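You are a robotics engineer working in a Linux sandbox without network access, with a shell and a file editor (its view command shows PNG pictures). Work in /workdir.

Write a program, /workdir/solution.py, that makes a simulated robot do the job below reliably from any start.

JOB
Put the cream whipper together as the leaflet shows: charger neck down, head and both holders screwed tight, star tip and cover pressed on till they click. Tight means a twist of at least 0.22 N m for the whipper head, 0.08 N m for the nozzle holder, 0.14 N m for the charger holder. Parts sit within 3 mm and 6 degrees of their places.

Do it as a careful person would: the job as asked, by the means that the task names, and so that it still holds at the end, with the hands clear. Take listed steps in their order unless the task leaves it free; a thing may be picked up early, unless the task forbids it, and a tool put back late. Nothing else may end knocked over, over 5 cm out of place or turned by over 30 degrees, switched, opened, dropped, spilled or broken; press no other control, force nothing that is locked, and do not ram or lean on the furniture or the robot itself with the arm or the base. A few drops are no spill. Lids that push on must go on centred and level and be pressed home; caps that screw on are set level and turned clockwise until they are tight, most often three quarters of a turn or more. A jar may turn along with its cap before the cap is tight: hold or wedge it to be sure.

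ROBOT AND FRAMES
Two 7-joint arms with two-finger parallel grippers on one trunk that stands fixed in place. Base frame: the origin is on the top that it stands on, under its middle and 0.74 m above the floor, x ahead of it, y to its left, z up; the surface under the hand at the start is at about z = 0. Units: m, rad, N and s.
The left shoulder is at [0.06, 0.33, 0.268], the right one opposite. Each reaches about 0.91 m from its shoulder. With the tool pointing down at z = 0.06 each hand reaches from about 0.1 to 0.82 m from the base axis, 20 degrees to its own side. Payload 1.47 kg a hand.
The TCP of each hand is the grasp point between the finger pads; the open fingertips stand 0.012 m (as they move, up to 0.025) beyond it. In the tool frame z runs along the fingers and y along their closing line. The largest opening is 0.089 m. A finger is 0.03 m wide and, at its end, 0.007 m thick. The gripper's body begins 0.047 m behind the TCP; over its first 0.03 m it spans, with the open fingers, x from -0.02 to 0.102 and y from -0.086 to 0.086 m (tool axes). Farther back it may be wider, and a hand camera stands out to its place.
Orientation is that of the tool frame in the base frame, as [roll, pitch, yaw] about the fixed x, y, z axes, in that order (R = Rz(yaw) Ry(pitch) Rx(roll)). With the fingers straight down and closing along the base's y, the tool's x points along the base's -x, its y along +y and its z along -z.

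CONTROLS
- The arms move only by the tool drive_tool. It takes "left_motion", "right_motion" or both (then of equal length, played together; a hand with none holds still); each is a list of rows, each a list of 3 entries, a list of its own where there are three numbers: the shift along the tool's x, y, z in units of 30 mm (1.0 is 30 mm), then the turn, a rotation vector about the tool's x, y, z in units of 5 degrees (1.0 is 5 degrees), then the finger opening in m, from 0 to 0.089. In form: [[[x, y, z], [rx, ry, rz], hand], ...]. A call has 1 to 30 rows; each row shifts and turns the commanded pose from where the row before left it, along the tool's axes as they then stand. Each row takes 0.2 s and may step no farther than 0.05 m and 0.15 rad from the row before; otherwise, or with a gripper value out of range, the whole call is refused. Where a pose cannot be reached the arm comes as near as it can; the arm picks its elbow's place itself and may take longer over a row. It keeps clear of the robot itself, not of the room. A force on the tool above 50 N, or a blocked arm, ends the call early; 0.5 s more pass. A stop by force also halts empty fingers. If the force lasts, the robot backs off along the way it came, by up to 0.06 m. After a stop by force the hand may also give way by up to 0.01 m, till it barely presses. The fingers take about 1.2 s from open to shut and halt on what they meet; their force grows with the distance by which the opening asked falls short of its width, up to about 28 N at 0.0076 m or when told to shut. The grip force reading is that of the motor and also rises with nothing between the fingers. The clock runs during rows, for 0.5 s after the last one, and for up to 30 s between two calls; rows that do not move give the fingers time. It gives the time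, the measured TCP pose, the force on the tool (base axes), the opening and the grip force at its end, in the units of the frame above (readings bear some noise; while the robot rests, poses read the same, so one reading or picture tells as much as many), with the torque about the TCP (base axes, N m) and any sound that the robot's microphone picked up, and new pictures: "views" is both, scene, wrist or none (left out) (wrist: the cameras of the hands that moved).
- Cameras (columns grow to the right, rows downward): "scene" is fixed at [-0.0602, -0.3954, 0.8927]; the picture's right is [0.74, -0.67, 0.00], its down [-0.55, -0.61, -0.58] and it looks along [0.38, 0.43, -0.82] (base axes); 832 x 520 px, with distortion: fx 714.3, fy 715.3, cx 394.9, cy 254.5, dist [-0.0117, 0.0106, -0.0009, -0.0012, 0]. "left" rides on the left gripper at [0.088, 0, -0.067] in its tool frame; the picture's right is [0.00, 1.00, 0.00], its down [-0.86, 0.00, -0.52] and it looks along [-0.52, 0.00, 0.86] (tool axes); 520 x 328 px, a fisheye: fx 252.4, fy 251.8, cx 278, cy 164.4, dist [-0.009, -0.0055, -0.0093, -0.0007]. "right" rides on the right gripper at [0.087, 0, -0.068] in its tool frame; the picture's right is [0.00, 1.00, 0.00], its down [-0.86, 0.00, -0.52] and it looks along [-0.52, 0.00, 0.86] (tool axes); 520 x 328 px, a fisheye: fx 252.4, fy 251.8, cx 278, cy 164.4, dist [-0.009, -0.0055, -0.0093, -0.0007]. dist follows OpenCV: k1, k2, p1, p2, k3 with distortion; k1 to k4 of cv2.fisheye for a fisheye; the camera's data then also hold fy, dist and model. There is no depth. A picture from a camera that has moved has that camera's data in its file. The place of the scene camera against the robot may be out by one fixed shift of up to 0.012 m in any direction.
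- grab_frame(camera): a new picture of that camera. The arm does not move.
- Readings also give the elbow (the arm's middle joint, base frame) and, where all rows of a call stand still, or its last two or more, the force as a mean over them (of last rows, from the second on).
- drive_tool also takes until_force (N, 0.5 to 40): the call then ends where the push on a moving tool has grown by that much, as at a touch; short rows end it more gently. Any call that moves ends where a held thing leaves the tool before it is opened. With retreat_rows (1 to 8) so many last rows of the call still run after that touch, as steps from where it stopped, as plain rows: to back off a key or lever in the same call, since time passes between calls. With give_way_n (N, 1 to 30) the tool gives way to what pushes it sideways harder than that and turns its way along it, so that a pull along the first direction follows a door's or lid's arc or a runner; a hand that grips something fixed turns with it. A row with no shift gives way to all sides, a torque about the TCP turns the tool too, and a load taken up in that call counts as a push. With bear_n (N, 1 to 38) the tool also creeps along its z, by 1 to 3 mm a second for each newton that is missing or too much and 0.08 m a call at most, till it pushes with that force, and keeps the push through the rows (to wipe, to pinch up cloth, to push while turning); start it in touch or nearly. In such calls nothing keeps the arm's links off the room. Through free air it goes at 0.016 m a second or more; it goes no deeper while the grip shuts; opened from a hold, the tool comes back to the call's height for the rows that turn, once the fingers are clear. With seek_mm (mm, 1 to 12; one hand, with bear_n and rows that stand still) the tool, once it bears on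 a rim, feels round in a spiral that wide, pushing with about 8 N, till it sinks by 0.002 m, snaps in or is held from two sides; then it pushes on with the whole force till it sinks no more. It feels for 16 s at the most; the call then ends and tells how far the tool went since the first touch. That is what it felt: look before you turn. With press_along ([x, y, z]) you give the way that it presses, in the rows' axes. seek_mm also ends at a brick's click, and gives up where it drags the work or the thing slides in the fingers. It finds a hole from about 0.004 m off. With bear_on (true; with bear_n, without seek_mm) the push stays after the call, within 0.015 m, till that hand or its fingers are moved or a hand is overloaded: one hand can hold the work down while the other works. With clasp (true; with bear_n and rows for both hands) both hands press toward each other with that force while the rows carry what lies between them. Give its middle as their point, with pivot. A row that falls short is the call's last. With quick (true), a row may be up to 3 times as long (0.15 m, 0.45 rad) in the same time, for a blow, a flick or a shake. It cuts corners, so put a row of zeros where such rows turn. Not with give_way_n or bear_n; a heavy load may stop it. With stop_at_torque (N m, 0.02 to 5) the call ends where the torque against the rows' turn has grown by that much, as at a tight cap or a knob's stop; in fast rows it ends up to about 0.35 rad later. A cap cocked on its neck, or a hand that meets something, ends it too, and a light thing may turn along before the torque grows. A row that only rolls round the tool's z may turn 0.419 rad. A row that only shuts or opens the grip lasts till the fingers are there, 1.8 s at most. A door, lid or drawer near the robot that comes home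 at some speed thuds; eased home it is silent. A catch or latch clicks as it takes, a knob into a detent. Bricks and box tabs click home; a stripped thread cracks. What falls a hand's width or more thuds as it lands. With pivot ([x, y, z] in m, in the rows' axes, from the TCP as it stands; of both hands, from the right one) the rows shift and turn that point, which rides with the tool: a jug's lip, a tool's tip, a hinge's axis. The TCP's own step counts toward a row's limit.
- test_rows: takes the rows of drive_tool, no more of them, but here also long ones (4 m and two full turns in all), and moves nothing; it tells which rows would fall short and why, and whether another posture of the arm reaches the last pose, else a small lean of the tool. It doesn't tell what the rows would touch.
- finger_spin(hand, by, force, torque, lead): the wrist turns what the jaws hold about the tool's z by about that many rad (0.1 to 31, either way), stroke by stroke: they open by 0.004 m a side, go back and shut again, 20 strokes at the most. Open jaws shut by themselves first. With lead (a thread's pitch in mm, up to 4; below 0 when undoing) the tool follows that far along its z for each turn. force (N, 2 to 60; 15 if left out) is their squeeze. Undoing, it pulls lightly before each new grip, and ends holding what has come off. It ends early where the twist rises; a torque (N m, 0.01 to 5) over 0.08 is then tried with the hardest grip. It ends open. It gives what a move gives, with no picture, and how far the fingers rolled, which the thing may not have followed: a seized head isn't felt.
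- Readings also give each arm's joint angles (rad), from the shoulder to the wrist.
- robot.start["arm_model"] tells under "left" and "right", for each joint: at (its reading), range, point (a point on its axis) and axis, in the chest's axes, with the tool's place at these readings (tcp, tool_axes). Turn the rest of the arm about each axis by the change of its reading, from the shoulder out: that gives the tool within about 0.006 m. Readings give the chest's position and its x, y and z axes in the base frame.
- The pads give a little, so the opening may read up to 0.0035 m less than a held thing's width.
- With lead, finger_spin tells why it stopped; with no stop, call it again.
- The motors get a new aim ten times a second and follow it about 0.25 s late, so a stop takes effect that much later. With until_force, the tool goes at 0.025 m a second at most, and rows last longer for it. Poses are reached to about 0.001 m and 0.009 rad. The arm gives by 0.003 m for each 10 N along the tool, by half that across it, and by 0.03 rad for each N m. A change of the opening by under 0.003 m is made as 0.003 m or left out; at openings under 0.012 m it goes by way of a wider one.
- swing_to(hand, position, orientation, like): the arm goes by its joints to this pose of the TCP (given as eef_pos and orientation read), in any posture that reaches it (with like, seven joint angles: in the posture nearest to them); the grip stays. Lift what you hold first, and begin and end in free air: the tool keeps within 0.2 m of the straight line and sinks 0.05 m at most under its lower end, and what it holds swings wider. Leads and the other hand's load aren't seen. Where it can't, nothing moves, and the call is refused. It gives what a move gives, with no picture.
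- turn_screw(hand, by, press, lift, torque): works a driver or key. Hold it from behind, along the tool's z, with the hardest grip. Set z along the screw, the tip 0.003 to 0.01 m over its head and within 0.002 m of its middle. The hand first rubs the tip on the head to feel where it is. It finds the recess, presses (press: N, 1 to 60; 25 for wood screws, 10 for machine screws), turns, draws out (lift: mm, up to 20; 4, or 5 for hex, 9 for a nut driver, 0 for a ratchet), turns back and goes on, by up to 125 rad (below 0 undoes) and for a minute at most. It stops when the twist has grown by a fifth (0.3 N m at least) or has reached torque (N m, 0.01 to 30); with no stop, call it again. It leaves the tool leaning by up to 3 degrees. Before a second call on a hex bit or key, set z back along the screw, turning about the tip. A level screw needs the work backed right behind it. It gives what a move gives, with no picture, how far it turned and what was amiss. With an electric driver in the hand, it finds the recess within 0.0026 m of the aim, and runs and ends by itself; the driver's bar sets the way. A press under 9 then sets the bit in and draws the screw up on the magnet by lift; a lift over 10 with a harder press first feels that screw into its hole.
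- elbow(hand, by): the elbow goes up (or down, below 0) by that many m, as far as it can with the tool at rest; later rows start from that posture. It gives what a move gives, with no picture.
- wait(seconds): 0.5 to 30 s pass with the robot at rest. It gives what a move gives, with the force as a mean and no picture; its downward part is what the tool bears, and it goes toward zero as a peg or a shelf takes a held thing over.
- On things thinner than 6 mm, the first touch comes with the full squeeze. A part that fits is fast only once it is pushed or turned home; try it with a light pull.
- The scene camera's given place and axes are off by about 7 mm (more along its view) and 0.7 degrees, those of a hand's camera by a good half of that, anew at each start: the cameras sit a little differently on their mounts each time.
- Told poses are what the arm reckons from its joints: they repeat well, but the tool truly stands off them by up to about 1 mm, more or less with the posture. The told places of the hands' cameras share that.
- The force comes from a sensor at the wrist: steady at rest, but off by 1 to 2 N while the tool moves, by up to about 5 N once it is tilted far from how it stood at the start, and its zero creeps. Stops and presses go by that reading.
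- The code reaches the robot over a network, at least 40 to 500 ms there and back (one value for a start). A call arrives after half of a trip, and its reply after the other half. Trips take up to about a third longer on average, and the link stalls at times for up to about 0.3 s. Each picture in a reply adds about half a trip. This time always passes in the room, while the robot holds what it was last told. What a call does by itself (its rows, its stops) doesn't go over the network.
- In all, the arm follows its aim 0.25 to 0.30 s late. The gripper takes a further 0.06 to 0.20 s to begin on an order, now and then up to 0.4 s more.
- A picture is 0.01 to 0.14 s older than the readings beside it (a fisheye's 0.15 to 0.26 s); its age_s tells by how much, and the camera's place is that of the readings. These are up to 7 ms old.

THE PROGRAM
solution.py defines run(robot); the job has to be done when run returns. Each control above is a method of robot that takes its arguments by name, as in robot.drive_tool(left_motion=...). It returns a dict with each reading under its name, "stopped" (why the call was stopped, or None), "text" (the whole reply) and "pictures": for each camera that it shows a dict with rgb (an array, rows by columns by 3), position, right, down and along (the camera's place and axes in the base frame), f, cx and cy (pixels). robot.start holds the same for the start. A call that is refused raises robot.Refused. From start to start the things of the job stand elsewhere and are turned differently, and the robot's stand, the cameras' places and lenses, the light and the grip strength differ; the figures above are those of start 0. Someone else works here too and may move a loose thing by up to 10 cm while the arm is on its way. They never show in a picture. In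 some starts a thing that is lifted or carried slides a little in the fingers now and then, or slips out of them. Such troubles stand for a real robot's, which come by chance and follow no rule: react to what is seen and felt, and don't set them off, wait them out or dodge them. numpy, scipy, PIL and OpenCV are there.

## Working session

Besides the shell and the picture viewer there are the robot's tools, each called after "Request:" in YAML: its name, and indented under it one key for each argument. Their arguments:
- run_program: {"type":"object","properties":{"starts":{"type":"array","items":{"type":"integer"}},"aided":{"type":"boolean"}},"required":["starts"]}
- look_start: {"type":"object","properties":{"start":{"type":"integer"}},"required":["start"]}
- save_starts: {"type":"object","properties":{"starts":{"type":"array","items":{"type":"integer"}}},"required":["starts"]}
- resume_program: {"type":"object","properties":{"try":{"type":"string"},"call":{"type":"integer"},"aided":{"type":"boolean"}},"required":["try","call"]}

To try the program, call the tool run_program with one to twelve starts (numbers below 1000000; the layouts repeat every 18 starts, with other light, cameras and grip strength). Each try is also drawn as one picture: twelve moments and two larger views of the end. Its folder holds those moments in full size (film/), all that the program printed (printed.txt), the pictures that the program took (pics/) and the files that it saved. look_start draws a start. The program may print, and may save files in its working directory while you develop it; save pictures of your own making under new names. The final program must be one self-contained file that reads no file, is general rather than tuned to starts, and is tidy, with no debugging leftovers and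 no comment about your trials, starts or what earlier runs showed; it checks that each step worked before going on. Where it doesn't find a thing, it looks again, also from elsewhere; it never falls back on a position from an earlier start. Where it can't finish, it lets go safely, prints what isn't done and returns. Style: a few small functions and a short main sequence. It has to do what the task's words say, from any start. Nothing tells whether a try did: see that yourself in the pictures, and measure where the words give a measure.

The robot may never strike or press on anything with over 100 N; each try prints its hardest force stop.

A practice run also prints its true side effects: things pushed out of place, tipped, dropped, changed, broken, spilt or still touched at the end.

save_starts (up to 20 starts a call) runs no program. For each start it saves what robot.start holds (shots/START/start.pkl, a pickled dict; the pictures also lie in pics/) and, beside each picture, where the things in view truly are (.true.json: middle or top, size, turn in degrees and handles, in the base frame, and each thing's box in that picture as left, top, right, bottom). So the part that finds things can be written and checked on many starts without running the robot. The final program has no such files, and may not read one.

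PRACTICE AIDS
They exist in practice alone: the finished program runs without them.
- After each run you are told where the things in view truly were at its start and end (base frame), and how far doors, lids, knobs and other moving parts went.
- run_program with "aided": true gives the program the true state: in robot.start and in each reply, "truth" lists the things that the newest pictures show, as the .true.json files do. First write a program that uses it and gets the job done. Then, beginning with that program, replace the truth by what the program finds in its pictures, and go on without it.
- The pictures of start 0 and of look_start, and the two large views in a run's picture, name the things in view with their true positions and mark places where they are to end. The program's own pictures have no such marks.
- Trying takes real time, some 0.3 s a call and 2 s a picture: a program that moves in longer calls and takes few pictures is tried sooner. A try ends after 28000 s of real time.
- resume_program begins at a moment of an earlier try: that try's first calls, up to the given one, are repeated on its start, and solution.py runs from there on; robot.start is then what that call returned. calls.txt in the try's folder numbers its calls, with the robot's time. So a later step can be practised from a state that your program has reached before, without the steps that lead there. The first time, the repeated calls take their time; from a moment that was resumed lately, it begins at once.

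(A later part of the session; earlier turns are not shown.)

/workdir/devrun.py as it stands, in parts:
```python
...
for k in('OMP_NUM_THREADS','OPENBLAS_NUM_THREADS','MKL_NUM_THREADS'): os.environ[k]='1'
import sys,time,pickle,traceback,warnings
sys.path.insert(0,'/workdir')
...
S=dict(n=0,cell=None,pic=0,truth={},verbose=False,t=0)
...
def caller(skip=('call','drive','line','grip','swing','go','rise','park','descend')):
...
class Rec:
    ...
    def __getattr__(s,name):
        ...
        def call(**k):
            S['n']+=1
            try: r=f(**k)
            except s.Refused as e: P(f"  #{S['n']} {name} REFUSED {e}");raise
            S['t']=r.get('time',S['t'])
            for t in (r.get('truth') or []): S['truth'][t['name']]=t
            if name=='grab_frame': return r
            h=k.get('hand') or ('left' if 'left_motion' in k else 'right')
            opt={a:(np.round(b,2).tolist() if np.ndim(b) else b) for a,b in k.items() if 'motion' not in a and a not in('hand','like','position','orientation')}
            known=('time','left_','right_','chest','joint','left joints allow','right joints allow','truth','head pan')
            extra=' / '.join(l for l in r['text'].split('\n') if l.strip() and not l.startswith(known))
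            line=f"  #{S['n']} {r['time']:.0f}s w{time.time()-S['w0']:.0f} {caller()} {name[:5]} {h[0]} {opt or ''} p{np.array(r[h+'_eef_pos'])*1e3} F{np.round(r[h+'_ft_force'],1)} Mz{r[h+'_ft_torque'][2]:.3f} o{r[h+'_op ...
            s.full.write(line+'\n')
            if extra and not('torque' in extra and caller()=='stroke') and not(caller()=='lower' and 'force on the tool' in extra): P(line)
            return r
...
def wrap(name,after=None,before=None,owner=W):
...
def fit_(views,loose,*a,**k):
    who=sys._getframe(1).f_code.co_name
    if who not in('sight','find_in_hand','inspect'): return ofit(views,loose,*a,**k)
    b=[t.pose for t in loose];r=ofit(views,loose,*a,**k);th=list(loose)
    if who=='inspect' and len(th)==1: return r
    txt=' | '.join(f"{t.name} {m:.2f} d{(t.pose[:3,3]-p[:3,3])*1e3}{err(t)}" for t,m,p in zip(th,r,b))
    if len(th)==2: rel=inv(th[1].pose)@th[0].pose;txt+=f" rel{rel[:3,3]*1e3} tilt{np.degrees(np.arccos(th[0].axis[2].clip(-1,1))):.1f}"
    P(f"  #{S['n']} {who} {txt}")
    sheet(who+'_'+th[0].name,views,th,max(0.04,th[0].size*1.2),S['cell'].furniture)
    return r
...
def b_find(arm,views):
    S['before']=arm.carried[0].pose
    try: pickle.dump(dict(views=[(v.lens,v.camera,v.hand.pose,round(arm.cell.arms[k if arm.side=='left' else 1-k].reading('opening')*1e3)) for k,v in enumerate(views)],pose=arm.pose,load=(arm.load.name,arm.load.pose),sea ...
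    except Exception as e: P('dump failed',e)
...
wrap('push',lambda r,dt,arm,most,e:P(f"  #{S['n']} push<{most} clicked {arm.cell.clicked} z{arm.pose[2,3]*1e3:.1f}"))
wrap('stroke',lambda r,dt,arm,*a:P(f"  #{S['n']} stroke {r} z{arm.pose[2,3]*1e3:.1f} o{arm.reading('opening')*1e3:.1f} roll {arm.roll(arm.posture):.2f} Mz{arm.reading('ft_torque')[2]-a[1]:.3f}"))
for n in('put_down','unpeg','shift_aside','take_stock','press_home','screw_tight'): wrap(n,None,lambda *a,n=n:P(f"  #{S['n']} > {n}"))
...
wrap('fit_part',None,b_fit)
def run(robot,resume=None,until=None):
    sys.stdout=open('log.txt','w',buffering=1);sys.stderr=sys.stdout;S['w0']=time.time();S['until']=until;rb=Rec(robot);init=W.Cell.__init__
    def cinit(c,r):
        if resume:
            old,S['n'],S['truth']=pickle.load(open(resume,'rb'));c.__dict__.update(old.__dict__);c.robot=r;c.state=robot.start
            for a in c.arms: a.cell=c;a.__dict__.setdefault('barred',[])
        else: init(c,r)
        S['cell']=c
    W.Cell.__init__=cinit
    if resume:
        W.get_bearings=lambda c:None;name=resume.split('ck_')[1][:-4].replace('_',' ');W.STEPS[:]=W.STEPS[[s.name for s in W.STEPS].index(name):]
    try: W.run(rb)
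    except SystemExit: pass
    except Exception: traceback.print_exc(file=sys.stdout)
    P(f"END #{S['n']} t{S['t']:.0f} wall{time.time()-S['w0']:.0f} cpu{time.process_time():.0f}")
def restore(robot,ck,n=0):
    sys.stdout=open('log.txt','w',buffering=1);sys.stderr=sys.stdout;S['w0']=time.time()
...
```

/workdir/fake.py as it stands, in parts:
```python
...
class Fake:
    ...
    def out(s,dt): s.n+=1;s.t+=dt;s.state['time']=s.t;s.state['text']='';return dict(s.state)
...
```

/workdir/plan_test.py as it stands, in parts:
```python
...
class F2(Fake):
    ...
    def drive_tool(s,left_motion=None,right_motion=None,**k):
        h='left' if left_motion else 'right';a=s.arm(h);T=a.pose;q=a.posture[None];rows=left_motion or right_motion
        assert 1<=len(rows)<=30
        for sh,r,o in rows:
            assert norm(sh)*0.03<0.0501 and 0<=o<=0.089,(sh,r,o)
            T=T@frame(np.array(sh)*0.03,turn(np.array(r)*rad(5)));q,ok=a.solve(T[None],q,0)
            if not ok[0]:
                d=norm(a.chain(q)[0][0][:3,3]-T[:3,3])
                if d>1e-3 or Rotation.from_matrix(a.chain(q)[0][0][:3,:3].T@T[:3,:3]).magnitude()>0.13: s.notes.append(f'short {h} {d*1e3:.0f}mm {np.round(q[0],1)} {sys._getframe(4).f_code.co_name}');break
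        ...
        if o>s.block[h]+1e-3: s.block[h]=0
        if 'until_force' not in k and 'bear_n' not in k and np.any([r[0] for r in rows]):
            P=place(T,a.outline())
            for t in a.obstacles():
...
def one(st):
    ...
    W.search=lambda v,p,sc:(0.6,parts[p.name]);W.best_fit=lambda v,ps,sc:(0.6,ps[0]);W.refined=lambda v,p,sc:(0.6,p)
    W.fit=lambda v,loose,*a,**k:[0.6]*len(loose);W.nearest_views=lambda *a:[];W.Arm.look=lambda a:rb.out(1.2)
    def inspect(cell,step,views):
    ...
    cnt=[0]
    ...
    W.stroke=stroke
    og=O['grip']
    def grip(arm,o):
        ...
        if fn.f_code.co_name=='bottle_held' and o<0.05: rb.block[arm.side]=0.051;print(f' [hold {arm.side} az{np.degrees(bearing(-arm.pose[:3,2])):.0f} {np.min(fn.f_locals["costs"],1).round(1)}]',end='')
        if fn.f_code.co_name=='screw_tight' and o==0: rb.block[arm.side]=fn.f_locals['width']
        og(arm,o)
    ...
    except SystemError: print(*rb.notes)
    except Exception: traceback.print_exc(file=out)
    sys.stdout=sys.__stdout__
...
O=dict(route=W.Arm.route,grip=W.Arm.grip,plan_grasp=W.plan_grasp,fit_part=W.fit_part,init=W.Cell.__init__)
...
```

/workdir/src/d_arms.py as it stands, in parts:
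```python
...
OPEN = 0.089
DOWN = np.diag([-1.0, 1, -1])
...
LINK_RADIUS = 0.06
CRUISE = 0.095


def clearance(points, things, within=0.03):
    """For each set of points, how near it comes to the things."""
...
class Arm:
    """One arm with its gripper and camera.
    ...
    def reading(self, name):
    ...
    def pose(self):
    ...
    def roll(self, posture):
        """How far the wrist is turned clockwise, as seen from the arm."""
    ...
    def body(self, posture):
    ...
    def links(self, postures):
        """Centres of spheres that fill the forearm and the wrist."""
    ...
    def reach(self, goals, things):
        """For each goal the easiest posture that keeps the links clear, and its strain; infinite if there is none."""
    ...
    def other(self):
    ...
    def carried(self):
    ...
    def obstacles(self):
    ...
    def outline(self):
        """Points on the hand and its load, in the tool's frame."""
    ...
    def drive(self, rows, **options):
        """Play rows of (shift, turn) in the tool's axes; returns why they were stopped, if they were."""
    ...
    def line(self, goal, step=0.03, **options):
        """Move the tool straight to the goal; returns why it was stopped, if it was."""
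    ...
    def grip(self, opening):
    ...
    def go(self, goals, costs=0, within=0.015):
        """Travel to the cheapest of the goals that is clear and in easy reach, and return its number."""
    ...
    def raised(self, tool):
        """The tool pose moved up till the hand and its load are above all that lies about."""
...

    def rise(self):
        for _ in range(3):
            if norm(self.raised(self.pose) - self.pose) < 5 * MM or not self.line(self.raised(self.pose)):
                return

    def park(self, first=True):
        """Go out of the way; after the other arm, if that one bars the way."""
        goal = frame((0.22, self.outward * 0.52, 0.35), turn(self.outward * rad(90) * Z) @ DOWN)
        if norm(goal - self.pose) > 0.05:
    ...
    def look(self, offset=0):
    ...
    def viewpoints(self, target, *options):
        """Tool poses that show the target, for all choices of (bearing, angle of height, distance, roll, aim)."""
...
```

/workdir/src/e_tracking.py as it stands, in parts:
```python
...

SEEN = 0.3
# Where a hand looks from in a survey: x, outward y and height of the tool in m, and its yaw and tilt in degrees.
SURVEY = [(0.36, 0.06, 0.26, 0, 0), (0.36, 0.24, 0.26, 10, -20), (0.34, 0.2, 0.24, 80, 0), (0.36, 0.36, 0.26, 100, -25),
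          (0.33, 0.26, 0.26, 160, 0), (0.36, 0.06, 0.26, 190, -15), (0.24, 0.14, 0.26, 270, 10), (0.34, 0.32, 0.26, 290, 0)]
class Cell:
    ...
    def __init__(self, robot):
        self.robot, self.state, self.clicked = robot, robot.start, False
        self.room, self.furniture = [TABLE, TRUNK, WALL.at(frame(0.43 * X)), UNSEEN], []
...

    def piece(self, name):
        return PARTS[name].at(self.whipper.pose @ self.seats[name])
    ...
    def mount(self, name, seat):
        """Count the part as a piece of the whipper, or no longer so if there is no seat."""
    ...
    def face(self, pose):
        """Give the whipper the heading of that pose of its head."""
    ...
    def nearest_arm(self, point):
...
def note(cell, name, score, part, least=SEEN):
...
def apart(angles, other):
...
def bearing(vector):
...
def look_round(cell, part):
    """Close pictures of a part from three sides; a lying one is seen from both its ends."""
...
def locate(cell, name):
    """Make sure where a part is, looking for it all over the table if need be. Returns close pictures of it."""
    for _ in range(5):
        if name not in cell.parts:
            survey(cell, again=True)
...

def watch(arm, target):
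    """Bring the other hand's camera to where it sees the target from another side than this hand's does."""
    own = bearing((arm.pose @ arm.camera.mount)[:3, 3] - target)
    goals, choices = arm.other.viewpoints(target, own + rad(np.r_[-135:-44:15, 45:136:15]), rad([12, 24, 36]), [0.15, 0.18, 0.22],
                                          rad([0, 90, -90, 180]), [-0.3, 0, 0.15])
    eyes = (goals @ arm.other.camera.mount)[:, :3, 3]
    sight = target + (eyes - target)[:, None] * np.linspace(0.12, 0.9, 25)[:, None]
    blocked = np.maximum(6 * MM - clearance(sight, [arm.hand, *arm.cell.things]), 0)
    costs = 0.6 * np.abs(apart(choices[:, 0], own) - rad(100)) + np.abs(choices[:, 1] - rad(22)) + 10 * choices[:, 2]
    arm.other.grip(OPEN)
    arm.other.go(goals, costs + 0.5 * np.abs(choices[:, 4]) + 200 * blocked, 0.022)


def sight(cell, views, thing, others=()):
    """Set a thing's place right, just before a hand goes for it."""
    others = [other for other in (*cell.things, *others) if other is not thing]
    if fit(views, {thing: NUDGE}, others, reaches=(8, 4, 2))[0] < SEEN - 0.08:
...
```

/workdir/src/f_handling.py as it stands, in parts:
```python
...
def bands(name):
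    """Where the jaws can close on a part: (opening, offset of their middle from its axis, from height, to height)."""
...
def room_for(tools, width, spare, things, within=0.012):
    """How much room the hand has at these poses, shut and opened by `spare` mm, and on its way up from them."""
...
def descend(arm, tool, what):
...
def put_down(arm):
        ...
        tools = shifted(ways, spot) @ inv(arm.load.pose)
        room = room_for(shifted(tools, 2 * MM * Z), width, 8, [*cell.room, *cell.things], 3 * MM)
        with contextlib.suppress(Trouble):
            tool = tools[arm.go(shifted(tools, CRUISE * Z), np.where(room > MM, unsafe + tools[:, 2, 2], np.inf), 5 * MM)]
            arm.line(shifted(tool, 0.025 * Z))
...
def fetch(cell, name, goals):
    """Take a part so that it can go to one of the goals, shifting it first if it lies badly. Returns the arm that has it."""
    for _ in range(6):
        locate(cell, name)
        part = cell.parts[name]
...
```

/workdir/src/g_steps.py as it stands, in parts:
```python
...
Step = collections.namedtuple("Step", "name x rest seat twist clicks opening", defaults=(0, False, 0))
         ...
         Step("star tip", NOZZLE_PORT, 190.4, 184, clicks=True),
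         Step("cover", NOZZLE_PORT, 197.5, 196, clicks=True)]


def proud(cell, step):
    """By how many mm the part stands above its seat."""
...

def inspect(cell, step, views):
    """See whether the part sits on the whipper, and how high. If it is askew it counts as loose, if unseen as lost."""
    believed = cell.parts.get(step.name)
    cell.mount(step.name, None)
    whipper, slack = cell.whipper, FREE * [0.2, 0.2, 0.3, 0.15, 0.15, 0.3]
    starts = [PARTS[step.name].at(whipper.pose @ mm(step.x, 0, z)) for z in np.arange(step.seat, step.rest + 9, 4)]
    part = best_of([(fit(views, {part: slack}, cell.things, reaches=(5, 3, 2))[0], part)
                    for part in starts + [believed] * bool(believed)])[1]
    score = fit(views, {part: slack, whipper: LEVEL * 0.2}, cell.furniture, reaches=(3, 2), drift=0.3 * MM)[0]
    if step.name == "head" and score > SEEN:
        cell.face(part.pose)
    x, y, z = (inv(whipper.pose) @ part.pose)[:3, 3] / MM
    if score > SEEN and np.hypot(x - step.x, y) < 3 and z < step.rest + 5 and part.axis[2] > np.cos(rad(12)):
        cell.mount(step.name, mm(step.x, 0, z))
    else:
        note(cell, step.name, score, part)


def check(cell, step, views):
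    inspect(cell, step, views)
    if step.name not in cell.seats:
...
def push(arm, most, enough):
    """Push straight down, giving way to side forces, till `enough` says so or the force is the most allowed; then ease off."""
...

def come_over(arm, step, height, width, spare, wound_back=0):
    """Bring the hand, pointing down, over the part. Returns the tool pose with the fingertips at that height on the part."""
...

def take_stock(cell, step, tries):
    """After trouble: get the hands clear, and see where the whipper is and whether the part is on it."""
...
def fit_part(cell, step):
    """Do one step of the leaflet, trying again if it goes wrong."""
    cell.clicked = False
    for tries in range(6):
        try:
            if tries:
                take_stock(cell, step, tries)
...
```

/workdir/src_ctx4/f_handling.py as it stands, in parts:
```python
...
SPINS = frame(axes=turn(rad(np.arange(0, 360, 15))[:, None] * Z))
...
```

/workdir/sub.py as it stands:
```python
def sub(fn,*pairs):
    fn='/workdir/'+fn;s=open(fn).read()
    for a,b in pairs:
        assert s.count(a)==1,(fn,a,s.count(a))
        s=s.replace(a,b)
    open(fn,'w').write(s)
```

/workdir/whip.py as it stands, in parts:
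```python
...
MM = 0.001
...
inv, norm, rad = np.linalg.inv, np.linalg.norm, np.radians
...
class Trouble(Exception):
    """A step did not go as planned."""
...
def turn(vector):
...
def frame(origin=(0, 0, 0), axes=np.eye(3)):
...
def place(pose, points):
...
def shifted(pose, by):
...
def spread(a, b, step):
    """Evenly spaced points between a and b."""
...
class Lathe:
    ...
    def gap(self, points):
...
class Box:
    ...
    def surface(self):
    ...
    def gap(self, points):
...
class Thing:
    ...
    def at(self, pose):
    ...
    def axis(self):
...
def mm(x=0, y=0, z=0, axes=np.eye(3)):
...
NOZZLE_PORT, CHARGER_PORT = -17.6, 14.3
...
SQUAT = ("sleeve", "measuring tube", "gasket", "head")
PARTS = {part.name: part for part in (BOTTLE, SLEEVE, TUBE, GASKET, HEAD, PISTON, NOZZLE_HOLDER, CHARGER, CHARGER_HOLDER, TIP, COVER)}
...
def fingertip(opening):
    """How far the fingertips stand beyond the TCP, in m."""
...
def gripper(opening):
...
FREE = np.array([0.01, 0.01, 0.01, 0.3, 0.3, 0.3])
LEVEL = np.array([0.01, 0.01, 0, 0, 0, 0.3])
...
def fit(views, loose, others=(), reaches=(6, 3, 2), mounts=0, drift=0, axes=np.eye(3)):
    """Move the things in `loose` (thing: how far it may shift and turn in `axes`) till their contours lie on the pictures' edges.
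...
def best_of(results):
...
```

View /workdir/v/a.jpg

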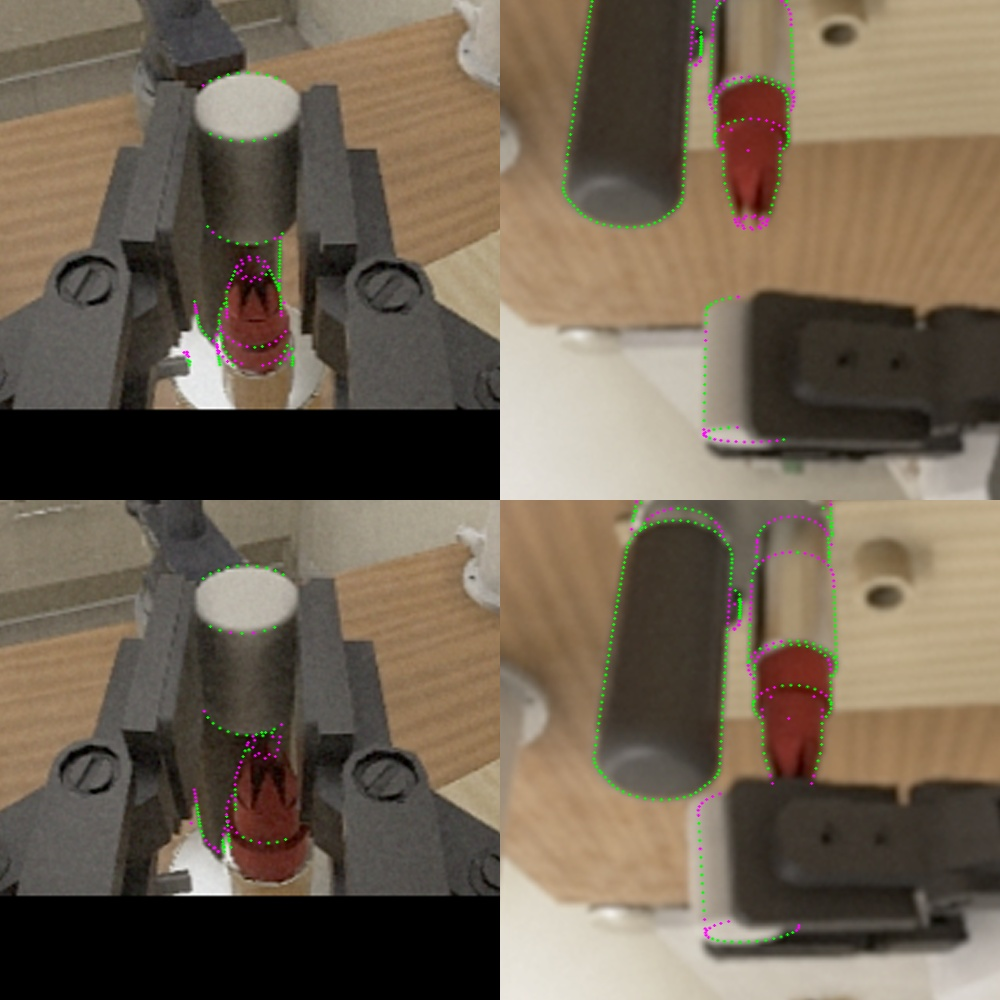

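```bash
cd /workdir; cat > /tmp/e4.py <<'EOF'
import sys; sys.path.insert(0,'/workdir')
from sub import sub
def swap(path,first,after,new):
    s=open(path).read();a=s.index(first);b=s.index(after);open(path,'w').write(s[:a]+new+s[b:])
swap('src/e_tracking.py','def watch(','def sight(','''def watch(arm, target):
    """Bring the other hand's camera to where it sees the target and the load from another side than this hand's does."""
    own = bearing((arm.pose @ arm.camera.mount)[:3, 3] - target)
    goals, choices = arm.other.viewpoints(target, own + rad(np.r_[-150:-44:15, 45:151:15]), rad([12, 24, 36]), [0.15, 0.18, 0.22],
                                          rad([0, 90, -90, 180]), [-0.3, 0, 0.15])
    eyes = (goals @ arm.other.camera.mount)[:, :3, 3]
    ray = target + (eyes - target)[:, None] * np.linspace(0.12, 0.9, 25)[:, None]
    blocked = np.maximum(6 * MM - clearance(ray, [arm.hand, *arm.cell.things]), 0)
    load = place(arm.carried[0].pose, arm.load.surface[::len(arm.load.surface) // 20])[:, None]
    covered = clearance(load + (eyes[:, None, None] - load) * np.linspace(0.02, 0.3, 10)[:, None], [arm.hand], MM) < 0
    costs = 0.6 * np.abs(apart(choices[:, 0], own) - rad(100)) + np.abs(choices[:, 1] - rad(20)) + 10 * choices[:, 2]
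    arm.other.grip(OPEN)
    arm.other.go(goals, costs + 0.5 * np.abs(choices[:, 4]) + 200 * blocked + covered.mean(1), 0.022)


''')
swap('src/g_steps.py','def inspect(','def check(','''def inspect(cell, step, views):
    """See whether the part sits on the whipper, and how high. If it is askew it counts as loose, if unseen as lost."""
    believed = cell.parts.get(step.name)
    cell.mount(step.name, None)
    whipper, slack = cell.whipper, FREE * [0.2, 0.2, 0.3, 0.15, 0.15, 0.3]
    poses = [mm(step.x, 0, z) for z in np.arange(step.seat, step.rest + 9, 4)]
    poses += [mm(step.x, 0, step.rest + 2, turn(0.17 * side)) for side in (X, Y, -X, -Y) if step.name not in SQUAT]
    starts = [PARTS[step.name].at(whipper.pose @ pose) for pose in poses] + [believed] * bool(believed)
    part = best_of([(fit(views, {part: slack}, cell.things, reaches=(5, 3, 2))[0] + part.axis[2], part) for part in starts])[1]
    score = fit(views, {part: slack, whipper: LEVEL * 0.2}, cell.furniture, reaches=(3, 2), drift=0.3 * MM)[0]
    if step.name == "head" and score > SEEN:
        cell.face(part.pose)
    x, y, z = (inv(whipper.pose) @ part.pose)[:3, 3] / MM
    if score > SEEN - 0.08 and np.hypot(x - step.x, y) < 4 and z < step.rest + 5 and part.axis[2] > np.cos(rad(18 if step.twist else 12)):
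        cell.mount(step.name, mm(step.x, 0, z))
    else:
        note(cell, step.name, score, part)


''')
swap('src/g_steps.py','def come_over(','def take_stock(','''def roomy(arm, tools):
    """Which of the tool poses leave the fingers as much room about the whipper as any."""
    room = room_for(tools, arm.opening / MM, 0, [arm.cell.whipper, arm.other.hand], 7 * MM)
    return room >= room.max() - 0.5 * MM


def come_over(arm, step, height, opening):
    """Bring the hand, pointing down, over the part. Returns the tool pose with the fingertips at that height on the part."""
    cell, holds = arm.cell, SPINS @ frame((height + fingertip(opening)) * Z, DOWN)
    tools = cell.piece(step.name).pose @ holds
    arm.rise()
    arm.grip(opening)
    above = shifted(tools, (cell.whipper.surface[:, 2].max() + 0.012 - cell.seats[step.name][2, 3] - height) * Z)
    costs = np.abs(arm.roll(arm.reach(above, arm.obstacles())[0]) + WRIST - np.pi / 2)
    chosen = arm.go(above, np.where(roomy(arm, tools), costs, np.inf), 4 * MM)
    sight(cell, [arm.look()], cell.whipper)
    return cell.piece(step.name).pose @ holds[chosen]


def press_home(cell, step):
    """Press the part down with the fingertips if it has not gone home by itself."""
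    if proud(cell, step) < 2.5 and (cell.clicked or not step.clicks):
        return
    cell.park()
    arm, top = cell.nearest_arm(cell.whipper.centre), PARTS[step.name].solids[0][0].height
    descend(arm, come_over(arm, step, top + 4 * MM, step.opening * MM), step.name)
    home = cell.whipper.pose[2, 3] + (step.seat + 1.5) * MM + top + fingertip(step.opening * MM)
    push(arm, 37, lambda force: cell.clicked if step.clicks else force > 14 and arm.pose[2, 3] < home)
    arm.rise()
    check(cell, step, look_round(cell, cell.piece(step.name)))
    if proud(cell, step) > 2.5 or step.clicks and not cell.clicked:
        raise Trouble(f"the {step.name} has not gone home")


@contextlib.contextmanager
def bottle_held(cell):
    """One hand holds the bottle from the side, between sleeve and shoulder. Gives the other arm."""
    holds = mm(0, 0, 82, turn(rad(np.arange(0, 360, 5))[:, None] * Z) @ turn(rad(89) * Y) @ DOWN) @ frame(-0.015 * Z)
    things, back = [*cell.room, *cell.things], frame(-0.06 * Z)
    tools = cell.whipper.pose @ holds
    room = np.min([clearance(place(tools @ frame(-way * Z), gripper(70).surface), things) for way in (0, 0.03, 0.06)], 0)
    above, costs = frame(cell.whipper.pose[:3, 3] + 0.17 * Z, DOWN)[None], []
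    for arm in cell.arms:
        worker = arm.other.body(arm.other.reach(above, things)[0][0])
        postures, strains = zip(*[arm.reach(goals, things) for goals in (tools, tools @ back)])
        crowding = 30 * (0.18 - clearance(arm.links(postures[1])[:, :9], [worker], 0.18))
        costs.append(np.where(room > 5 * MM, np.max(strains, 0) + crowding, np.inf))
    side = np.min(costs, 1).argmin()
    arm = cell.arms[side]
    cell.park()
    arm.grip(0.07)
    hold = holds[arm.go(tools @ back, costs[side], 4 * MM)]
    sight(cell, [arm.look()], cell.whipper)
    tool = cell.whipper.pose @ hold
    try:
        arm.line(tool @ back)
        descend(arm, tool, "bottle")
        arm.grip(0.044)
        if not arm.holding:
            raise Trouble("the fingers did not close on the bottle")
        yield arm.other
    finally:
        arm.grip(0.07)
        arm.line(tool @ back)


def rolls(angle, most):
    """Rows that turn the tool about its axis."""
    count = int(abs(angle) / most) + 1
    return [(0 * Z, angle / count * Z)] * count


def creep(arm, tight, zero):
    """Turn on in small steps while the twist stays up. Returns whether it has got well beyond `tight`."""
    twists = []
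    while arm.roll(arm.posture) < WRIST + 0.3 and len(twists) < 25 and (len(twists) < 5 or np.mean(twists[-3:]) > 0.075):
        arm.drive([(0 * Z, rad(1) * Z)] * 2)
        twists.append(arm.reading("ft_torque")[2] - zero)
        if len(twists) > 1 and np.mean(twists[-3:]) > tight * (1.7 if len(twists) < 16 else 1.35):
            return True
    return False


def wind_on(arm, tight, zero):
    """Turn the grip clockwise as far as the wrist goes, briskly only while the thread's end is far. Returns whether it is tight."""
    cell = arm.cell
    for _ in range(6):
        way = WRIST - arm.roll(arm.posture)
        if way < 0.2:
            break
        brisk = cell.free_thread > 0.4
        way = min(way, cell.free_thread if brisk else 2.5)
        cell.free_thread -= way
        if (arm.drive(rolls(way, 0.4 if brisk else rad(5)), bear_n=3, stop_at_torque=0.1 + 0.05 * brisk)
                or arm.reading("ft_torque")[2] - zero > 0.09):
            cell.free_thread = 0
            if creep(arm, tight, zero):
                return True
    return False


def stroke(arm, step):
    """Grip the part, turn it on and let go. Returns whether it is tight."""
    cell, zero, before, opening = arm.cell, arm.reading("ft_torque")[2], arm.pose, arm.opening
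    try:
        arm.grip(0)
        if not arm.holding:
            raise Trouble(f"the {step.name} is not between the fingers")
        return wind_on(arm, step.twist, zero)
    finally:
        part = arm.pose @ inv(before) @ cell.piece(step.name).pose
        cell.mount(step.name, mm(step.x, 0, max((part[2, 3] - cell.whipper.pose[2, 3]) / MM, step.seat)))
        if step.name == "head":
            cell.face(part)
        arm.grip(opening)


def wind_back(arm, step):
    """Turn the open hand back as far as there is room for the fingers, lifting them over the head's lever."""
    angles = np.arange(-WRIST - arm.roll(arm.posture), 0.2, rad(10))
    tools = arm.pose @ frame(axes=turn(angles[:, None] * Z))
    chosen, lift = roomy(arm, tools).argmax(), [(-0.028 * Z, 0 * Z), (0 * Z, 0 * Z)] * (step.name == "head")
    arm.drive(lift + rolls(angles[chosen], 0.4))
    if lift:
        descend(arm, tools[chosen], step.name)


def screw_tight(cell, step):
    """Screw the part down, stroke by stroke, while the other hand holds the bottle. A first grip sets it upright."""
    width, _, _, top = bands(step.name)[0]
    with bottle_held(cell) as arm:
        descend(arm, come_over(arm, step, top - 0.013, width + 0.018), step.name)
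        arm.grip(0)
        arm.grip(width + 0.018)
        for _ in range(8):
            wind_back(arm, step)
            if tight := stroke(arm, step):
                break
        arm.rise()
    cell.park()
    check(cell, step, look_round(cell, cell.piece(step.name)))
    if not tight or proud(cell, step) > 2.5:
        raise Trouble(f"the {step.name} is not screwed home")


''')
sub('src/g_steps.py',
 ("""         Step("cover", NOZZLE_PORT, 197.5, 196, clicks=True)]
""","""         Step("cover", NOZZLE_PORT, 197.5, 196, clicks=True)]
FREE_THREAD = rad(870)
"""),
 ("""    cell.clicked = False
    for tries in range(6):
        try:
""","""    cell.clicked, cell.free_thread = False, FREE_THREAD
    for tries in cell.attempts(6):
        try:
"""))
sub('src/d_arms.py',("CRUISE = 0.095\n","CRUISE = 0.095\nWRIST = 2.6\n"))
sub('src/e_tracking.py',
 ("SEEN = 0.3\n","SEEN = 0.3\nPATIENCE = 3600\n"),
 ("self.robot, self.state, self.clicked = robot, robot.start, False","self.robot, self.state, self.clicked, self.free_thread = robot, robot.start, False, 0"),
 ("""    def piece(self, name):""","""    def attempts(self, count):
        \"\"\"Numbers for so many attempts at something; just two once the job has gone on for very long.\"\"\"
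        return itertools.takewhile(lambda number: number < 2 or self.state["time"] < PATIENCE, range(count))

    def piece(self, name):"""),
 ("""    for _ in range(5):
        if name not in cell.parts:""","""    for _ in cell.attempts(4):
        if name not in cell.parts:"""))
sub('src/f_handling.py',
 ("""        room = room_for(shifted(tools, 2 * MM * Z), width, 8, [*cell.room, *cell.things], 3 * MM)
""","""        low, high = [room_for(shifted(tools, lift * MM * Z), width, 8, [*cell.room, *cell.things], 3 * MM) > MM for lift in (2, 10)]
"""),
 ("np.where(room > MM, unsafe + tools[:, 2, 2], np.inf), 5 * MM)]","np.where(high, unsafe + tools[:, 2, 2] + 3 * ~low, np.inf), 5 * MM)]"),
 ("""    for _ in range(6):
        locate(cell, name)""","""    for _ in cell.attempts(6):
        locate(cell, name)"""))
EOF
python /tmp/e4.py; ./build.sh; python - <<'EOF'
import re
s=open('/workdir/plan_test.py').read()
a=s.index("    cnt=[0]");b=s.index("    og=O['grip']")
s=s[:a]+'''    cnt=[0]
    def wind_on(arm,tight,zero):
        a=2.6-arm.roll(arm.posture);n=int(a/0.3)+1;arm.drive([(0*Z,a/n*Z)]*n,bear_n=3);cnt[0]+=a;print(f' st{np.degrees(a):.0f}',end='')
        room=min(clearance(place(arm.pose@sp,gripper(round(op)).surface),[arm.other.hand]) for sp in SPINS for op in (sys._getframe(1).f_locals['opening']*1e3,arm.reading('opening')*1e3));rb.notes.append(f'handgap{room*1e3:.0f}')
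        if cnt[0]>6*np.pi:
            arm.drive([(0*Z,(6*np.pi-cnt[0])/n*Z)]*n,bear_n=3);cnt[0]=0;rb.t+=45;return True
    W.wind_on=wind_on
    W.register=lambda *a:None;W.gauge=lambda *a:None;W.find_in_hand=lambda arm,v:arm.carried[0]
'''+s[b:]
s=s.replace("W.Arm.look=lambda a:rb.out(1.2)","W.Arm.look=lambda a,o=0:rb.out(1.2) and types.SimpleNamespace(offset=0)")
s=s.replace("if fn.f_code.co_name=='screw_tight' and o==0: rb.block[arm.side]=fn.f_locals['width']","if fn.f_code.co_name in('screw_tight','stroke') and o==0: rb.block[arm.side]=bands(fn.f_locals['step'].name)[0][0]")
s=s.replace("if 'until_force' not in k and 'bear_n' not in k and np.any([r[0] for r in rows]):","if 'bear_n' not in k and (sys._getframe(3).f_code.co_name=='wind_back' or 'until_force' not in k and np.any([r[0] for r in rows])):")
open('/workdir/plan_test.py','w').write(s)
EOF
time python plan_test.py 0 9 3 14 | cut -c1-220
```

```text
== 0 cpu 19 calls 272 t 431
   sleeve: (l lean0 z33 w7+16 1s) 154s cpu6 route1 right 1s n0 watch
   measuring tube: (l lean75 z54 w29+16 2s) 217s cpu5
   gasket: (none 0s) (l lean0 z-9 w43+16 0s) (l lean30 z9 w7+16 0s) 332s cpu3
   head: (l lean0 z15 w57+16 0s) [hold left az50 [2.  3.7]] st218Traceback (most recent call last):
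  File "/workdir/plan_test.py", line 79, in one
    try: W.run(rb)
         ~~~~~^^^^
  File "/workdir/whip.py", line 1712, in run
    fit_part(cell, left_to_do[0])
    ~~~~~~~~^^^^^^^^^^^^^^^^^^^^^
  File "/workdir/plan_test.py", line 66, in fit_part
    print(f'\n   {step.name}:',end='');t=time.time();O['fit_part'](cell,step);print(f' {rb.t:.0f}s cpu{time.time()-t:.0f}',*dict.fromkeys(rb.notes),end='');rb.notes.clear()
                                                     ~~~~~~~~~~~~~^^^^^^^^^^^
  File "/workdir/whip.py", line 1681, in fit_part
    (screw_tight if step.twist else press_home)(cell, step)
    ~~~~~~~~~~~~~~~~~~~~~~~~~~~~~~~~~~~~~~~~~~~^^^^^^^^^^^^
  File "/workdir/whip.py", line 1649, in screw_tight
    if tight := stroke(arm, step):
                ~~~~~~^^^^^^^^^^^
  File "/workdir/whip.py", line 1621, in stroke
    return wind_on(arm, step.twist, zero)
  File "/workdir/plan_test.py", line 45, in wind_on
    room=min(clearance(place(arm.pose@sp,gripper(round(op)).surface),[arm.other.hand]) for sp in SPINS for op in (sys._getframe(1).f_locals['opening']*1e3,arm.reading('opening')*1e3));rb.notes.append(f'handgap{room*1e3:.
  File "/workdir/plan_test.py", line 45, in <genexpr>
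    room=min(clearance(place(arm.pose@sp,gripper(round(op)).surface),[arm.other.hand]) for sp in SPINS for op in (sys._getframe(1).f_locals['opening']*1e3,arm.reading('opening')*1e3));rb.notes.append(f'handgap{room*1e3:.
                                                                                                                  ~~~~~~~~~~~~~~~~~~~~~~~~~^^^^^^^^^^^
KeyError: "local variable ''opening'' is not defined"

== 9 cpu 46 calls 262 t 420
   sleeve: (l lean30 z39 w7+16 6s) 138s cpu26 route1 left 2s n0 put_on route1 left 1s n0 put_on route1 left 4s n0 put_on route1 left 5s n0 put_on
   measuring tube: (l lean60 z52 w29+16 2s) 201s cpu8 HIT right hand -6 in rise route1 right 0s n0 park route1 right 2s n0 watch
   gasket: (none 0s) (l lean0 z-9 w43+16 0s) (l lean30 z9 w7+16 0s) 329s cpu8 route1 left 1s n0 put_on
   head: (l lean0 z15 w57+16 0s) [hold left az60 [2.6 inf]] st298Traceback (most recent call last):
  File "/workdir/plan_test.py", line 79, in one
    try: W.run(rb)
         ~~~~~^^^^
  File "/workdir/whip.py", line 1712, in run
    fit_part(cell, left_to_do[0])
    ~~~~~~~~^^^^^^^^^^^^^^^^^^^^^
  File "/workdir/plan_test.py", line 66, in fit_part
    print(f'\n   {step.name}:',end='');t=time.time();O['fit_part'](cell,step);print(f' {rb.t:.0f}s cpu{time.time()-t:.0f}',*dict.fromkeys(rb.notes),end='');rb.notes.clear()
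                                                     ~~~~~~~~~~~~~^^^^^^^^^^^
  File "/workdir/whip.py", line 1681, in fit_part
    (screw_tight if step.twist else press_home)(cell, step)
    ~~~~~~~~~~~~~~~~~~~~~~~~~~~~~~~~~~~~~~~~~~~^^^^^^^^^^^^
  File "/workdir/whip.py", line 1649, in screw_tight
    if tight := stroke(arm, step):
                ~~~~~~^^^^^^^^^^^
  File "/workdir/whip.py", line 1621, in stroke
    return wind_on(arm, step.twist, zero)
  File "/workdir/plan_test.py", line 45, in wind_on
    room=min(clearance(place(arm.pose@sp,gripper(round(op)).surface),[arm.other.hand]) for sp in SPINS for op in (sys._getframe(1).f_locals['opening']*1e3,arm.reading('opening')*1e3));rb.notes.append(f'handgap{room*1e3:.
  File "/workdir/plan_test.py", line 45, in <genexpr>
    room=min(clearance(place(arm.pose@sp,gripper(round(op)).surface),[arm.other.hand]) for sp in SPINS for op in (sys._getframe(1).f_locals['opening']*1e3,arm.reading('opening')*1e3));rb.notes.append(f'handgap{room*1e3:.
                                                                                                                  ~~~~~~~~~~~~~~~~~~~~~~~~~^^^^^^^^^^^
KeyError: "local variable ''opening'' is not defined"

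== 3 cpu 17 calls 271 t 436
   sleeve: (r lean0 z33 w7+16 1s) 137s cpu5 route1 left 2s n0 watch
   measuring tube: (r lean75 z54 w29+16 2s) 205s cpu5
   gasket: (none 0s) (l lean0 z-9 w43+16 0s) (l lean30 z9 w7+16 0s) 332s cpu3
   head: (l lean0 z15 w57+16 0s) [hold left az60 [2.8 3. ]] st286Traceback (most recent call last):
  File "/workdir/plan_test.py", line 79, in one
    try: W.run(rb)
         ~~~~~^^^^
  File "/workdir/whip.py", line 1712, in run
    fit_part(cell, left_to_do[0])
    ~~~~~~~~^^^^^^^^^^^^^^^^^^^^^
  File "/workdir/plan_test.py", line 66, in fit_part
    print(f'\n   {step.name}:',end='');t=time.time();O['fit_part'](cell,step);print(f' {rb.t:.0f}s cpu{time.time()-t:.0f}',*dict.fromkeys(rb.notes),end='');rb.notes.clear()
                                                     ~~~~~~~~~~~~~^^^^^^^^^^^
  File "/workdir/whip.py", line 1681, in fit_part
    (screw_tight if step.twist else press_home)(cell, step)
    ~~~~~~~~~~~~~~~~~~~~~~~~~~~~~~~~~~~~~~~~~~~^^^^^^^^^^^^
  File "/workdir/whip.py", line 1649, in screw_tight
    if tight := stroke(arm, step):
                ~~~~~~^^^^^^^^^^^
  File "/workdir/whip.py", line 1621, in stroke
    return wind_on(arm, step.twist, zero)
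  File "/workdir/plan_test.py", line 45, in wind_on
    room=min(clearance(place(arm.pose@sp,gripper(round(op)).surface),[arm.other.hand]) for sp in SPINS for op in (sys._getframe(1).f_locals['opening']*1e3,arm.reading('opening')*1e3));rb.notes.append(f'handgap{room*1e3:.
  File "/workdir/plan_test.py", line 45, in <genexpr>
    room=min(clearance(place(arm.pose@sp,gripper(round(op)).surface),[arm.other.hand]) for sp in SPINS for op in (sys._getframe(1).f_locals['opening']*1e3,arm.reading('opening')*1e3));rb.notes.append(f'handgap{room*1e3:.
                                                                                                                  ~~~~~~~~~~~~~~~~~~~~~~~~~^^^^^^^^^^^
KeyError: "local variable ''opening'' is not defined"

== 14 cpu 14 calls 267 t 422
   sleeve: (l lean0 z33 w7+16 2s) 154s cpu6 route1 right 1s n0 watch
   measuring tube: (r lean0 z38 w29+16 1s) 216s cpu2
   gasket: (none 0s) (l lean0 z-9 w43+16 0s) (l lean30 z9 w7+16 0s) 326s cpu3
   head: (l lean0 z15 w57+16 0s) [hold left az60 [2.2 3.6]] st291Traceback (most recent call last):
  File "/workdir/plan_test.py", line 79, in one
    try: W.run(rb)
         ~~~~~^^^^
  File "/workdir/whip.py", line 1712, in run
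    fit_part(cell, left_to_do[0])
    ~~~~~~~~^^^^^^^^^^^^^^^^^^^^^
  File "/workdir/plan_test.py", line 66, in fit_part
    print(f'\n   {step.name}:',end='');t=time.time();O['fit_part'](cell,step);print(f' {rb.t:.0f}s cpu{time.time()-t:.0f}',*dict.fromkeys(rb.notes),end='');rb.notes.clear()
                                                     ~~~~~~~~~~~~~^^^^^^^^^^^
  File "/workdir/whip.py", line 1681, in fit_part
    (screw_tight if step.twist else press_home)(cell, step)
    ~~~~~~~~~~~~~~~~~~~~~~~~~~~~~~~~~~~~~~~~~~~^^^^^^^^^^^^
  File "/workdir/whip.py", line 1649, in screw_tight
    if tight := stroke(arm, step):
                ~~~~~~^^^^^^^^^^^
  File "/workdir/whip.py", line 1621, in stroke
    return wind_on(arm, step.twist, zero)
  File "/workdir/plan_test.py", line 45, in wind_on
    room=min(clearance(place(arm.pose@sp,gripper(round(op)).surface),[arm.other.hand]) for sp in SPINS for op in (sys._getframe(1).f_locals['opening']*1e3,arm.reading('opening')*1e3));rb.notes.append(f'handgap{room*1e3:.
  File "/workdir/plan_test.py", line 45, in <genexpr>
    room=min(clearance(place(arm.pose@sp,gripper(round(op)).surface),[arm.other.hand]) for sp in SPINS for op in (sys._getframe(1).f_locals['opening']*1e3,arm.reading('opening')*1e3));rb.notes.append(f'handgap{room*1e3:.
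                                                                                                                  ~~~~~~~~~~~~~~~~~~~~~~~~~^^^^^^^^^^^
KeyError: "local variable ''opening'' is not defined"

real	0m51.493s
user	1m36.378s
sys	0m0.813s
```

```bash
cd /workdir; cat > /tmp/e5.py <<'EOF'
import sys; sys.path.insert(0,'/workdir')
from sub import sub
sub('src/d_arms.py',("""    def rise(self):
        for _ in range(3):
            if norm(self.raised(self.pose) - self.pose) < 5 * MM or not self.line(self.raised(self.pose)):
                return
""","""    def rise(self):
        \"\"\"Lift the hand clear of what lies about, unless the other hand is above it.\"\"\"
        for _ in range(3):
            goal = self.raised(self.pose)
            way = place(self.pose, self.outline()) + spread(0 * Z, (goal - self.pose)[:3, 3], 0.01)[:, None]
            if norm(goal - self.pose) < 5 * MM or clearance(way, [self.other.hand]).min() < 4 * MM or not self.line(goal):
                return
"""))
sub('plan_test.py',("(sys._getframe(1).f_locals['opening']*1e3,arm","(op0,arm"),("        room=min(clear","        op0=sys._getframe(1).f_locals['opening']*1e3;room=min(clear"),("except Exception: traceback.print_exc(file=out)","except Exception: print(traceback.format_exc()[-400:])"))
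EOF
python /tmp/e5.py; ./build.sh; time python plan_test.py 0 9 | cut -c1-220
```

```text
== 0 cpu 65 calls 711 t 1310
   sleeve: (l lean0 z33 w7+16 2s) 154s cpu6 route1 right 1s n0 watch
   measuring tube: (l lean75 z54 w29+16 2s) 217s cpu5
   gasket: (none 0s) (l lean0 z-9 w43+16 0s) (l lean30 z9 w7+16 0s) 332s cpu4
   head: (l lean0 z15 w57+16 0s) [hold left az50 [2.  3.7]] st218 st286 st277 st287 st210 549s cpu6 route1 right 1s n0 watch route1 right 0s n0 watch handgap3
   piston: (l lean0 z27 w10+16 1s) 611s cpu2
   nozzle holder: (r lean75 z15 w22+16 0s) [hold left az50 [2.  3.7]] st295 st286 st286 st287 820s cpu3 handgap30
   charger: (r lean0 z41 w18+16 0s) 871s cpu2
   charger holder: (l lean75 z51 w30+16 0s) [hold left az50 [2.  2.3]] st293 st279 st279 st279 1088s cpu4 handgap30
   star tip: (none 5s) (r lean90 z19 w38+16 22s) (r lean90 z11 w19+16 0s) 1221s cpu30
   cover: (r lean90 z17 w20+16 0s) 1304s cpu2The whipper is put together.

== 9 cpu 74 calls 686 t 1282
   sleeve: (l lean30 z39 w7+16 7s) 136s cpu27 route1 left 2s n0 put_on route1 left 5s n0 put_on route1 left 1s n0 put_on route1 left 4s n0 put_on
   measuring tube: (l lean60 z52 w29+16 2s) 200s cpu8 route1 right 0s n0 park route1 right 2s n0 watch
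   gasket: (none 0s) (l lean0 z-9 w43+16 0s) (l lean30 z9 w7+16 0s) 328s cpu8 route1 left 1s n0 put_on
   head: (l lean0 z15 w57+16 0s) [hold left az60 [2.6 inf]] st298 st287 st297 st207 527s cpu4 handgap3
   piston: (l lean0 z27 w10+16 1s) 590s cpu3
   nozzle holder: (r lean105 z21 w22+16 3s) [hold left az60 [2.6 inf]] st297 st296 st296 st296 806s cpu7 handgap30
   charger: (r lean0 z41 w18+16 0s) 860s cpu2
   charger holder: (l lean90 z53 w30+16 1s) [hold left az60 [2.6 2.6]] st296 st292 st292 st293 1084s cpu7 route1 right 1s n0 watch handgap30
   star tip: (l lean90 z13 w19+8 1s) 1177s cpu3
   cover: (l lean90 z17 w20+16 0s) 1278s cpu3The whipper is put together.

real	1m14.401s
user	2m18.358s
sys	0m0.986s
```

```bash
cd /workdir; cat > /tmp/g.py <<'EOF'
import sys; sys.path.insert(0,'/workdir')
from whip import *
for zh in (74,78,80,82):
  H=gripper(51).at(mm(0,0,zh,turn(rad(89)*Y)@DOWN)@frame(-0.015*Z))
  for dep in (0.013,0.010):
    T=SPINS@frame((0.107+0.0323-dep+fingertip(0.075))*Z,DOWN)
    T=np.vstack([frame(axes=turn(rad(a)*Z))@T for a in (0,5,10)])
    print(zh,dep,[round(1e3*clearance(place(T,gripper(o).surface),[H]).min(),1) for o in (57,65,69,75)])
EOF
python /tmp/g.py
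```

```text
74 0.013 [np.float64(8.5), np.float64(6.6), np.float64(5.7), np.float64(5.2)]
74 0.01 [np.float64(10.2), np.float64(8.5), np.float64(7.8), np.float64(6.7)]
78 0.013 [np.float64(5.4), np.float64(3.9), np.float64(3.0), np.float64(2.0)]
78 0.01 [np.float64(7.6), np.float64(5.8), np.float64(5.2), np.float64(4.3)]
80 0.013 [np.float64(4.5), np.float64(3.0), np.float64(1.6), np.float64(1.8)]
80 0.01 [np.float64(6.1), np.float64(4.4), np.float64(3.9), np.float64(2.6)]
82 0.013 [np.float64(4.3), np.float64(1.0), np.float64(1.5), np.float64(0.3)]
82 0.01 [np.float64(4.8), np.float64(3.6), np.float64(2.2), np.float64(1.8)]
```

```bash
cd /workdir; cat > /tmp/g.py <<'EOF'
import sys; sys.path.insert(0,'/workdir')
from whip import *
np.set_printoptions(precision=1,suppress=True)
for zh,pitch in ((82,89),(82,90),(82,91),(82,92),(80,91),(80,90)):
  H=gripper(51).at(mm(0,0,zh,turn(rad(pitch)*Y)@DOWN)@frame(-0.015*Z))
  for dep in (0.010,):
    T=SPINS@frame((0.107+0.0323-dep+fingertip(0.069))*Z,DOWN)
    T=np.vstack([frame(axes=turn(rad(a)*Z))@T for a in (0,5,10)])
    P=place(T,gripper(69).surface);g=H.gap(P);i=np.unravel_index(g.argmin(),g.shape)
    print(zh,pitch,dep,[float(round(1e3*clearance(place(T,gripper(o).surface),[H]).min(),1)) for o in (57,69,75)],'worker pt',gripper(69).surface[i[1]]*1e3,'in holder',place(inv(H.pose),P[i][None])*1e3)
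EOF
python /tmp/g.py; ls runs/046_start0/film | head -20; grep -n "sleeve" runs/046_start0/log.txt | cut -c1-150 | tail -8
```

```text
82 89 0.01 [5.8, 3.6, 2.4] worker pt [ -8.  -79.2 -46.7] in holder [[111.3   1.1 -66.5]]
82 90 0.01 [8.2, 5.8, 4.7] worker pt [ -8.  -79.2 -46.7] in holder [[112.7   1.1 -64.6]]
82 91 0.01 [10.6, 8.1, 7.1] worker pt [ -8.  -79.2 -46.7] in holder [[114.1   1.1 -62.6]]
82 92 0.01 [13.0, 10.5, 9.5] worker pt [ -8.  -79.2 -46.7] in holder [[115.4   1.1 -60.6]]
80 91 0.01 [12.0, 9.7, 8.5] worker pt [ -8.  -79.2 -46.7] in holder [[116.1   1.1 -62.6]]
80 90 0.01 [9.7, 7.4, 6.2] worker pt [ -8.  -75.9 -43.3] in holder [[111.3   1.4 -61.4]]
00_0s.png
01_72s.png
02_155s.png
03_319s.png
04_501s.png
05_867s.png
06_1071s.png
07_1470s.png
08_1821s.png
09_2483s.png
10_2898s.png
11_3276s.png
17:  #75 review sleeve cpu0
18:   plan sleeve left lean0 z33 w7+16 cpu1
19:  #80 sight sleeve 0.60 d[-0.3  0.3 -0. ] err[-1.5  0.5  2.1] tilt0/0
20:  #85 picked sleeve o7.3
22:  #93 find_in_hand sleeve 0.68 d[ 0.4  0.2 -0.8] err[-0.8  0.2  1.1] tilt1/1 | bottle 0.57 d[0.4 0.4 0. ] err[-0.2  0.5  0. ] tilt0/0 rel[  0.8  -2
23:  #98 find_in_hand sleeve 0.69 d[ 0.5  0.1 -0.1] err[-0.6  0.2  1.6] tilt0/1 | bottle 0.53 d[-0.2  0.1  0. ] err[-0.5  0.5  0. ] tilt0/0 rel[ -0.  
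24:  #103 find_in_hand sleeve 0.70 d[0.5 0.  0.1] err[-0.7  0.5  1.6] tilt0/1 | bottle 0.54 d[ 0.3 -0.   0. ] err[-0.2  0.5  0. ] tilt0/0 rel[  0.6  -
26:  #110 inspect sleeve 0.68 d[-0.   0.4 -1.9] err[-0.6  1.4 -0.6] tilt1/0 | bottle 0.60 d[-0.3  0.1  0. ] err[-0.5  0.6  0. ] tilt0/0 rel[-0.1 -0.5 
```

```bash
cd /workdir; cat > /tmp/e6.py <<'EOF'
import sys; sys.path.insert(0,'/workdir')
from sub import sub
sub('src/g_steps.py',("turn(rad(89) * Y)","turn(rad(90.5) * Y)"),("top - 0.013","top - 0.01"))
sub('devrun.py',
 ("            S['n']+=1\n","            S['n']+=1\n            if time.time()-S['w0']>S.get('cap',1e9): P('CAP');raise SystemExit\n"),
 ("pose=arm.pose,load=","offset=views[1].offset,grasped=arm.grasped,pose=arm.pose,load="),
 ("""wrap('stroke',lambda r,dt,arm,*a:P(f"  #{S['n']} stroke {r} z{arm.pose[2,3]*1e3:.1f} o{arm.reading('opening')*1e3:.1f} roll {arm.roll(arm.posture):.2f} Mz{arm.reading('ft_torque')[2]-a[1]:.3f}"))""",
  """wrap('wind_on',lambda r,dt,arm,*a:P(f"  #{S['n']} t{S['t']:.0f} stroke {r} z{arm.pose[2,3]*1e3:.1f} o{arm.reading('opening')*1e3:.1f} roll {arm.roll(arm.posture):.2f} free{np.degrees(arm.cell.free_thread):.0f} Mz{arm.reading('ft_torque')[2]-a[1]:.3f}"))"""),
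 ("caller()=='stroke') and not(caller()=='lower' and","caller()=='wind_on') and not(caller()=='dab' and"),
 ("def run(robot,resume=None,until=None):\n","def run(robot,resume=None,until=None,cap=6500):\n    S['cap']=cap\n"),
 ("cpu{time.process_time():.0f}\")\ndef restore","cpu{time.process_time():.0f} rss{resource.getrusage(resource.RUSAGE_SELF).ru_maxrss//1024}\")\ndef restore"),
 ("import sys,time,","import resource,sys,time,"),
 ("    if who=='inspect' and len(th)==1: return r\n","    if who=='inspect' and len(th)==1: return r\n    if who=='sight' and r[0]>0.35 and norm(th[0].pose[:3,3]-b[0][:3,3])<0.002: return r\n"),
)
EOF
python /tmp/e6.py; ./build.sh; free -m; cat t20.py | head -30; /usr/bin/time -v python -c "
import whip" 2>&1 | grep Maximum; NP=1 /usr/bin/time -v python plan_test.py 11 2>&1 | grep -E "Maximum|hold|==" | cut -c1-200
```

```text
               total        used        free      shared  buff/cache   available
Mem:            3984         345        3582          13         283        3638
Swap:              0           0           0
from t14 import *
def one(s):
    V,F,P=load(s);n=sys.argv[1];m,p=search(V,PARTS[n],Scene(F,[q for k,q in P.items() if k!=n]));return '[%d m%.2f %.1fmm %.0f° z%.1f]'%(s,m,*err(p,P[n]),P[n].axis[2])
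if __name__=='__main__':
    with Pool(2) as p: print(*p.map(one,range(18),1))
```

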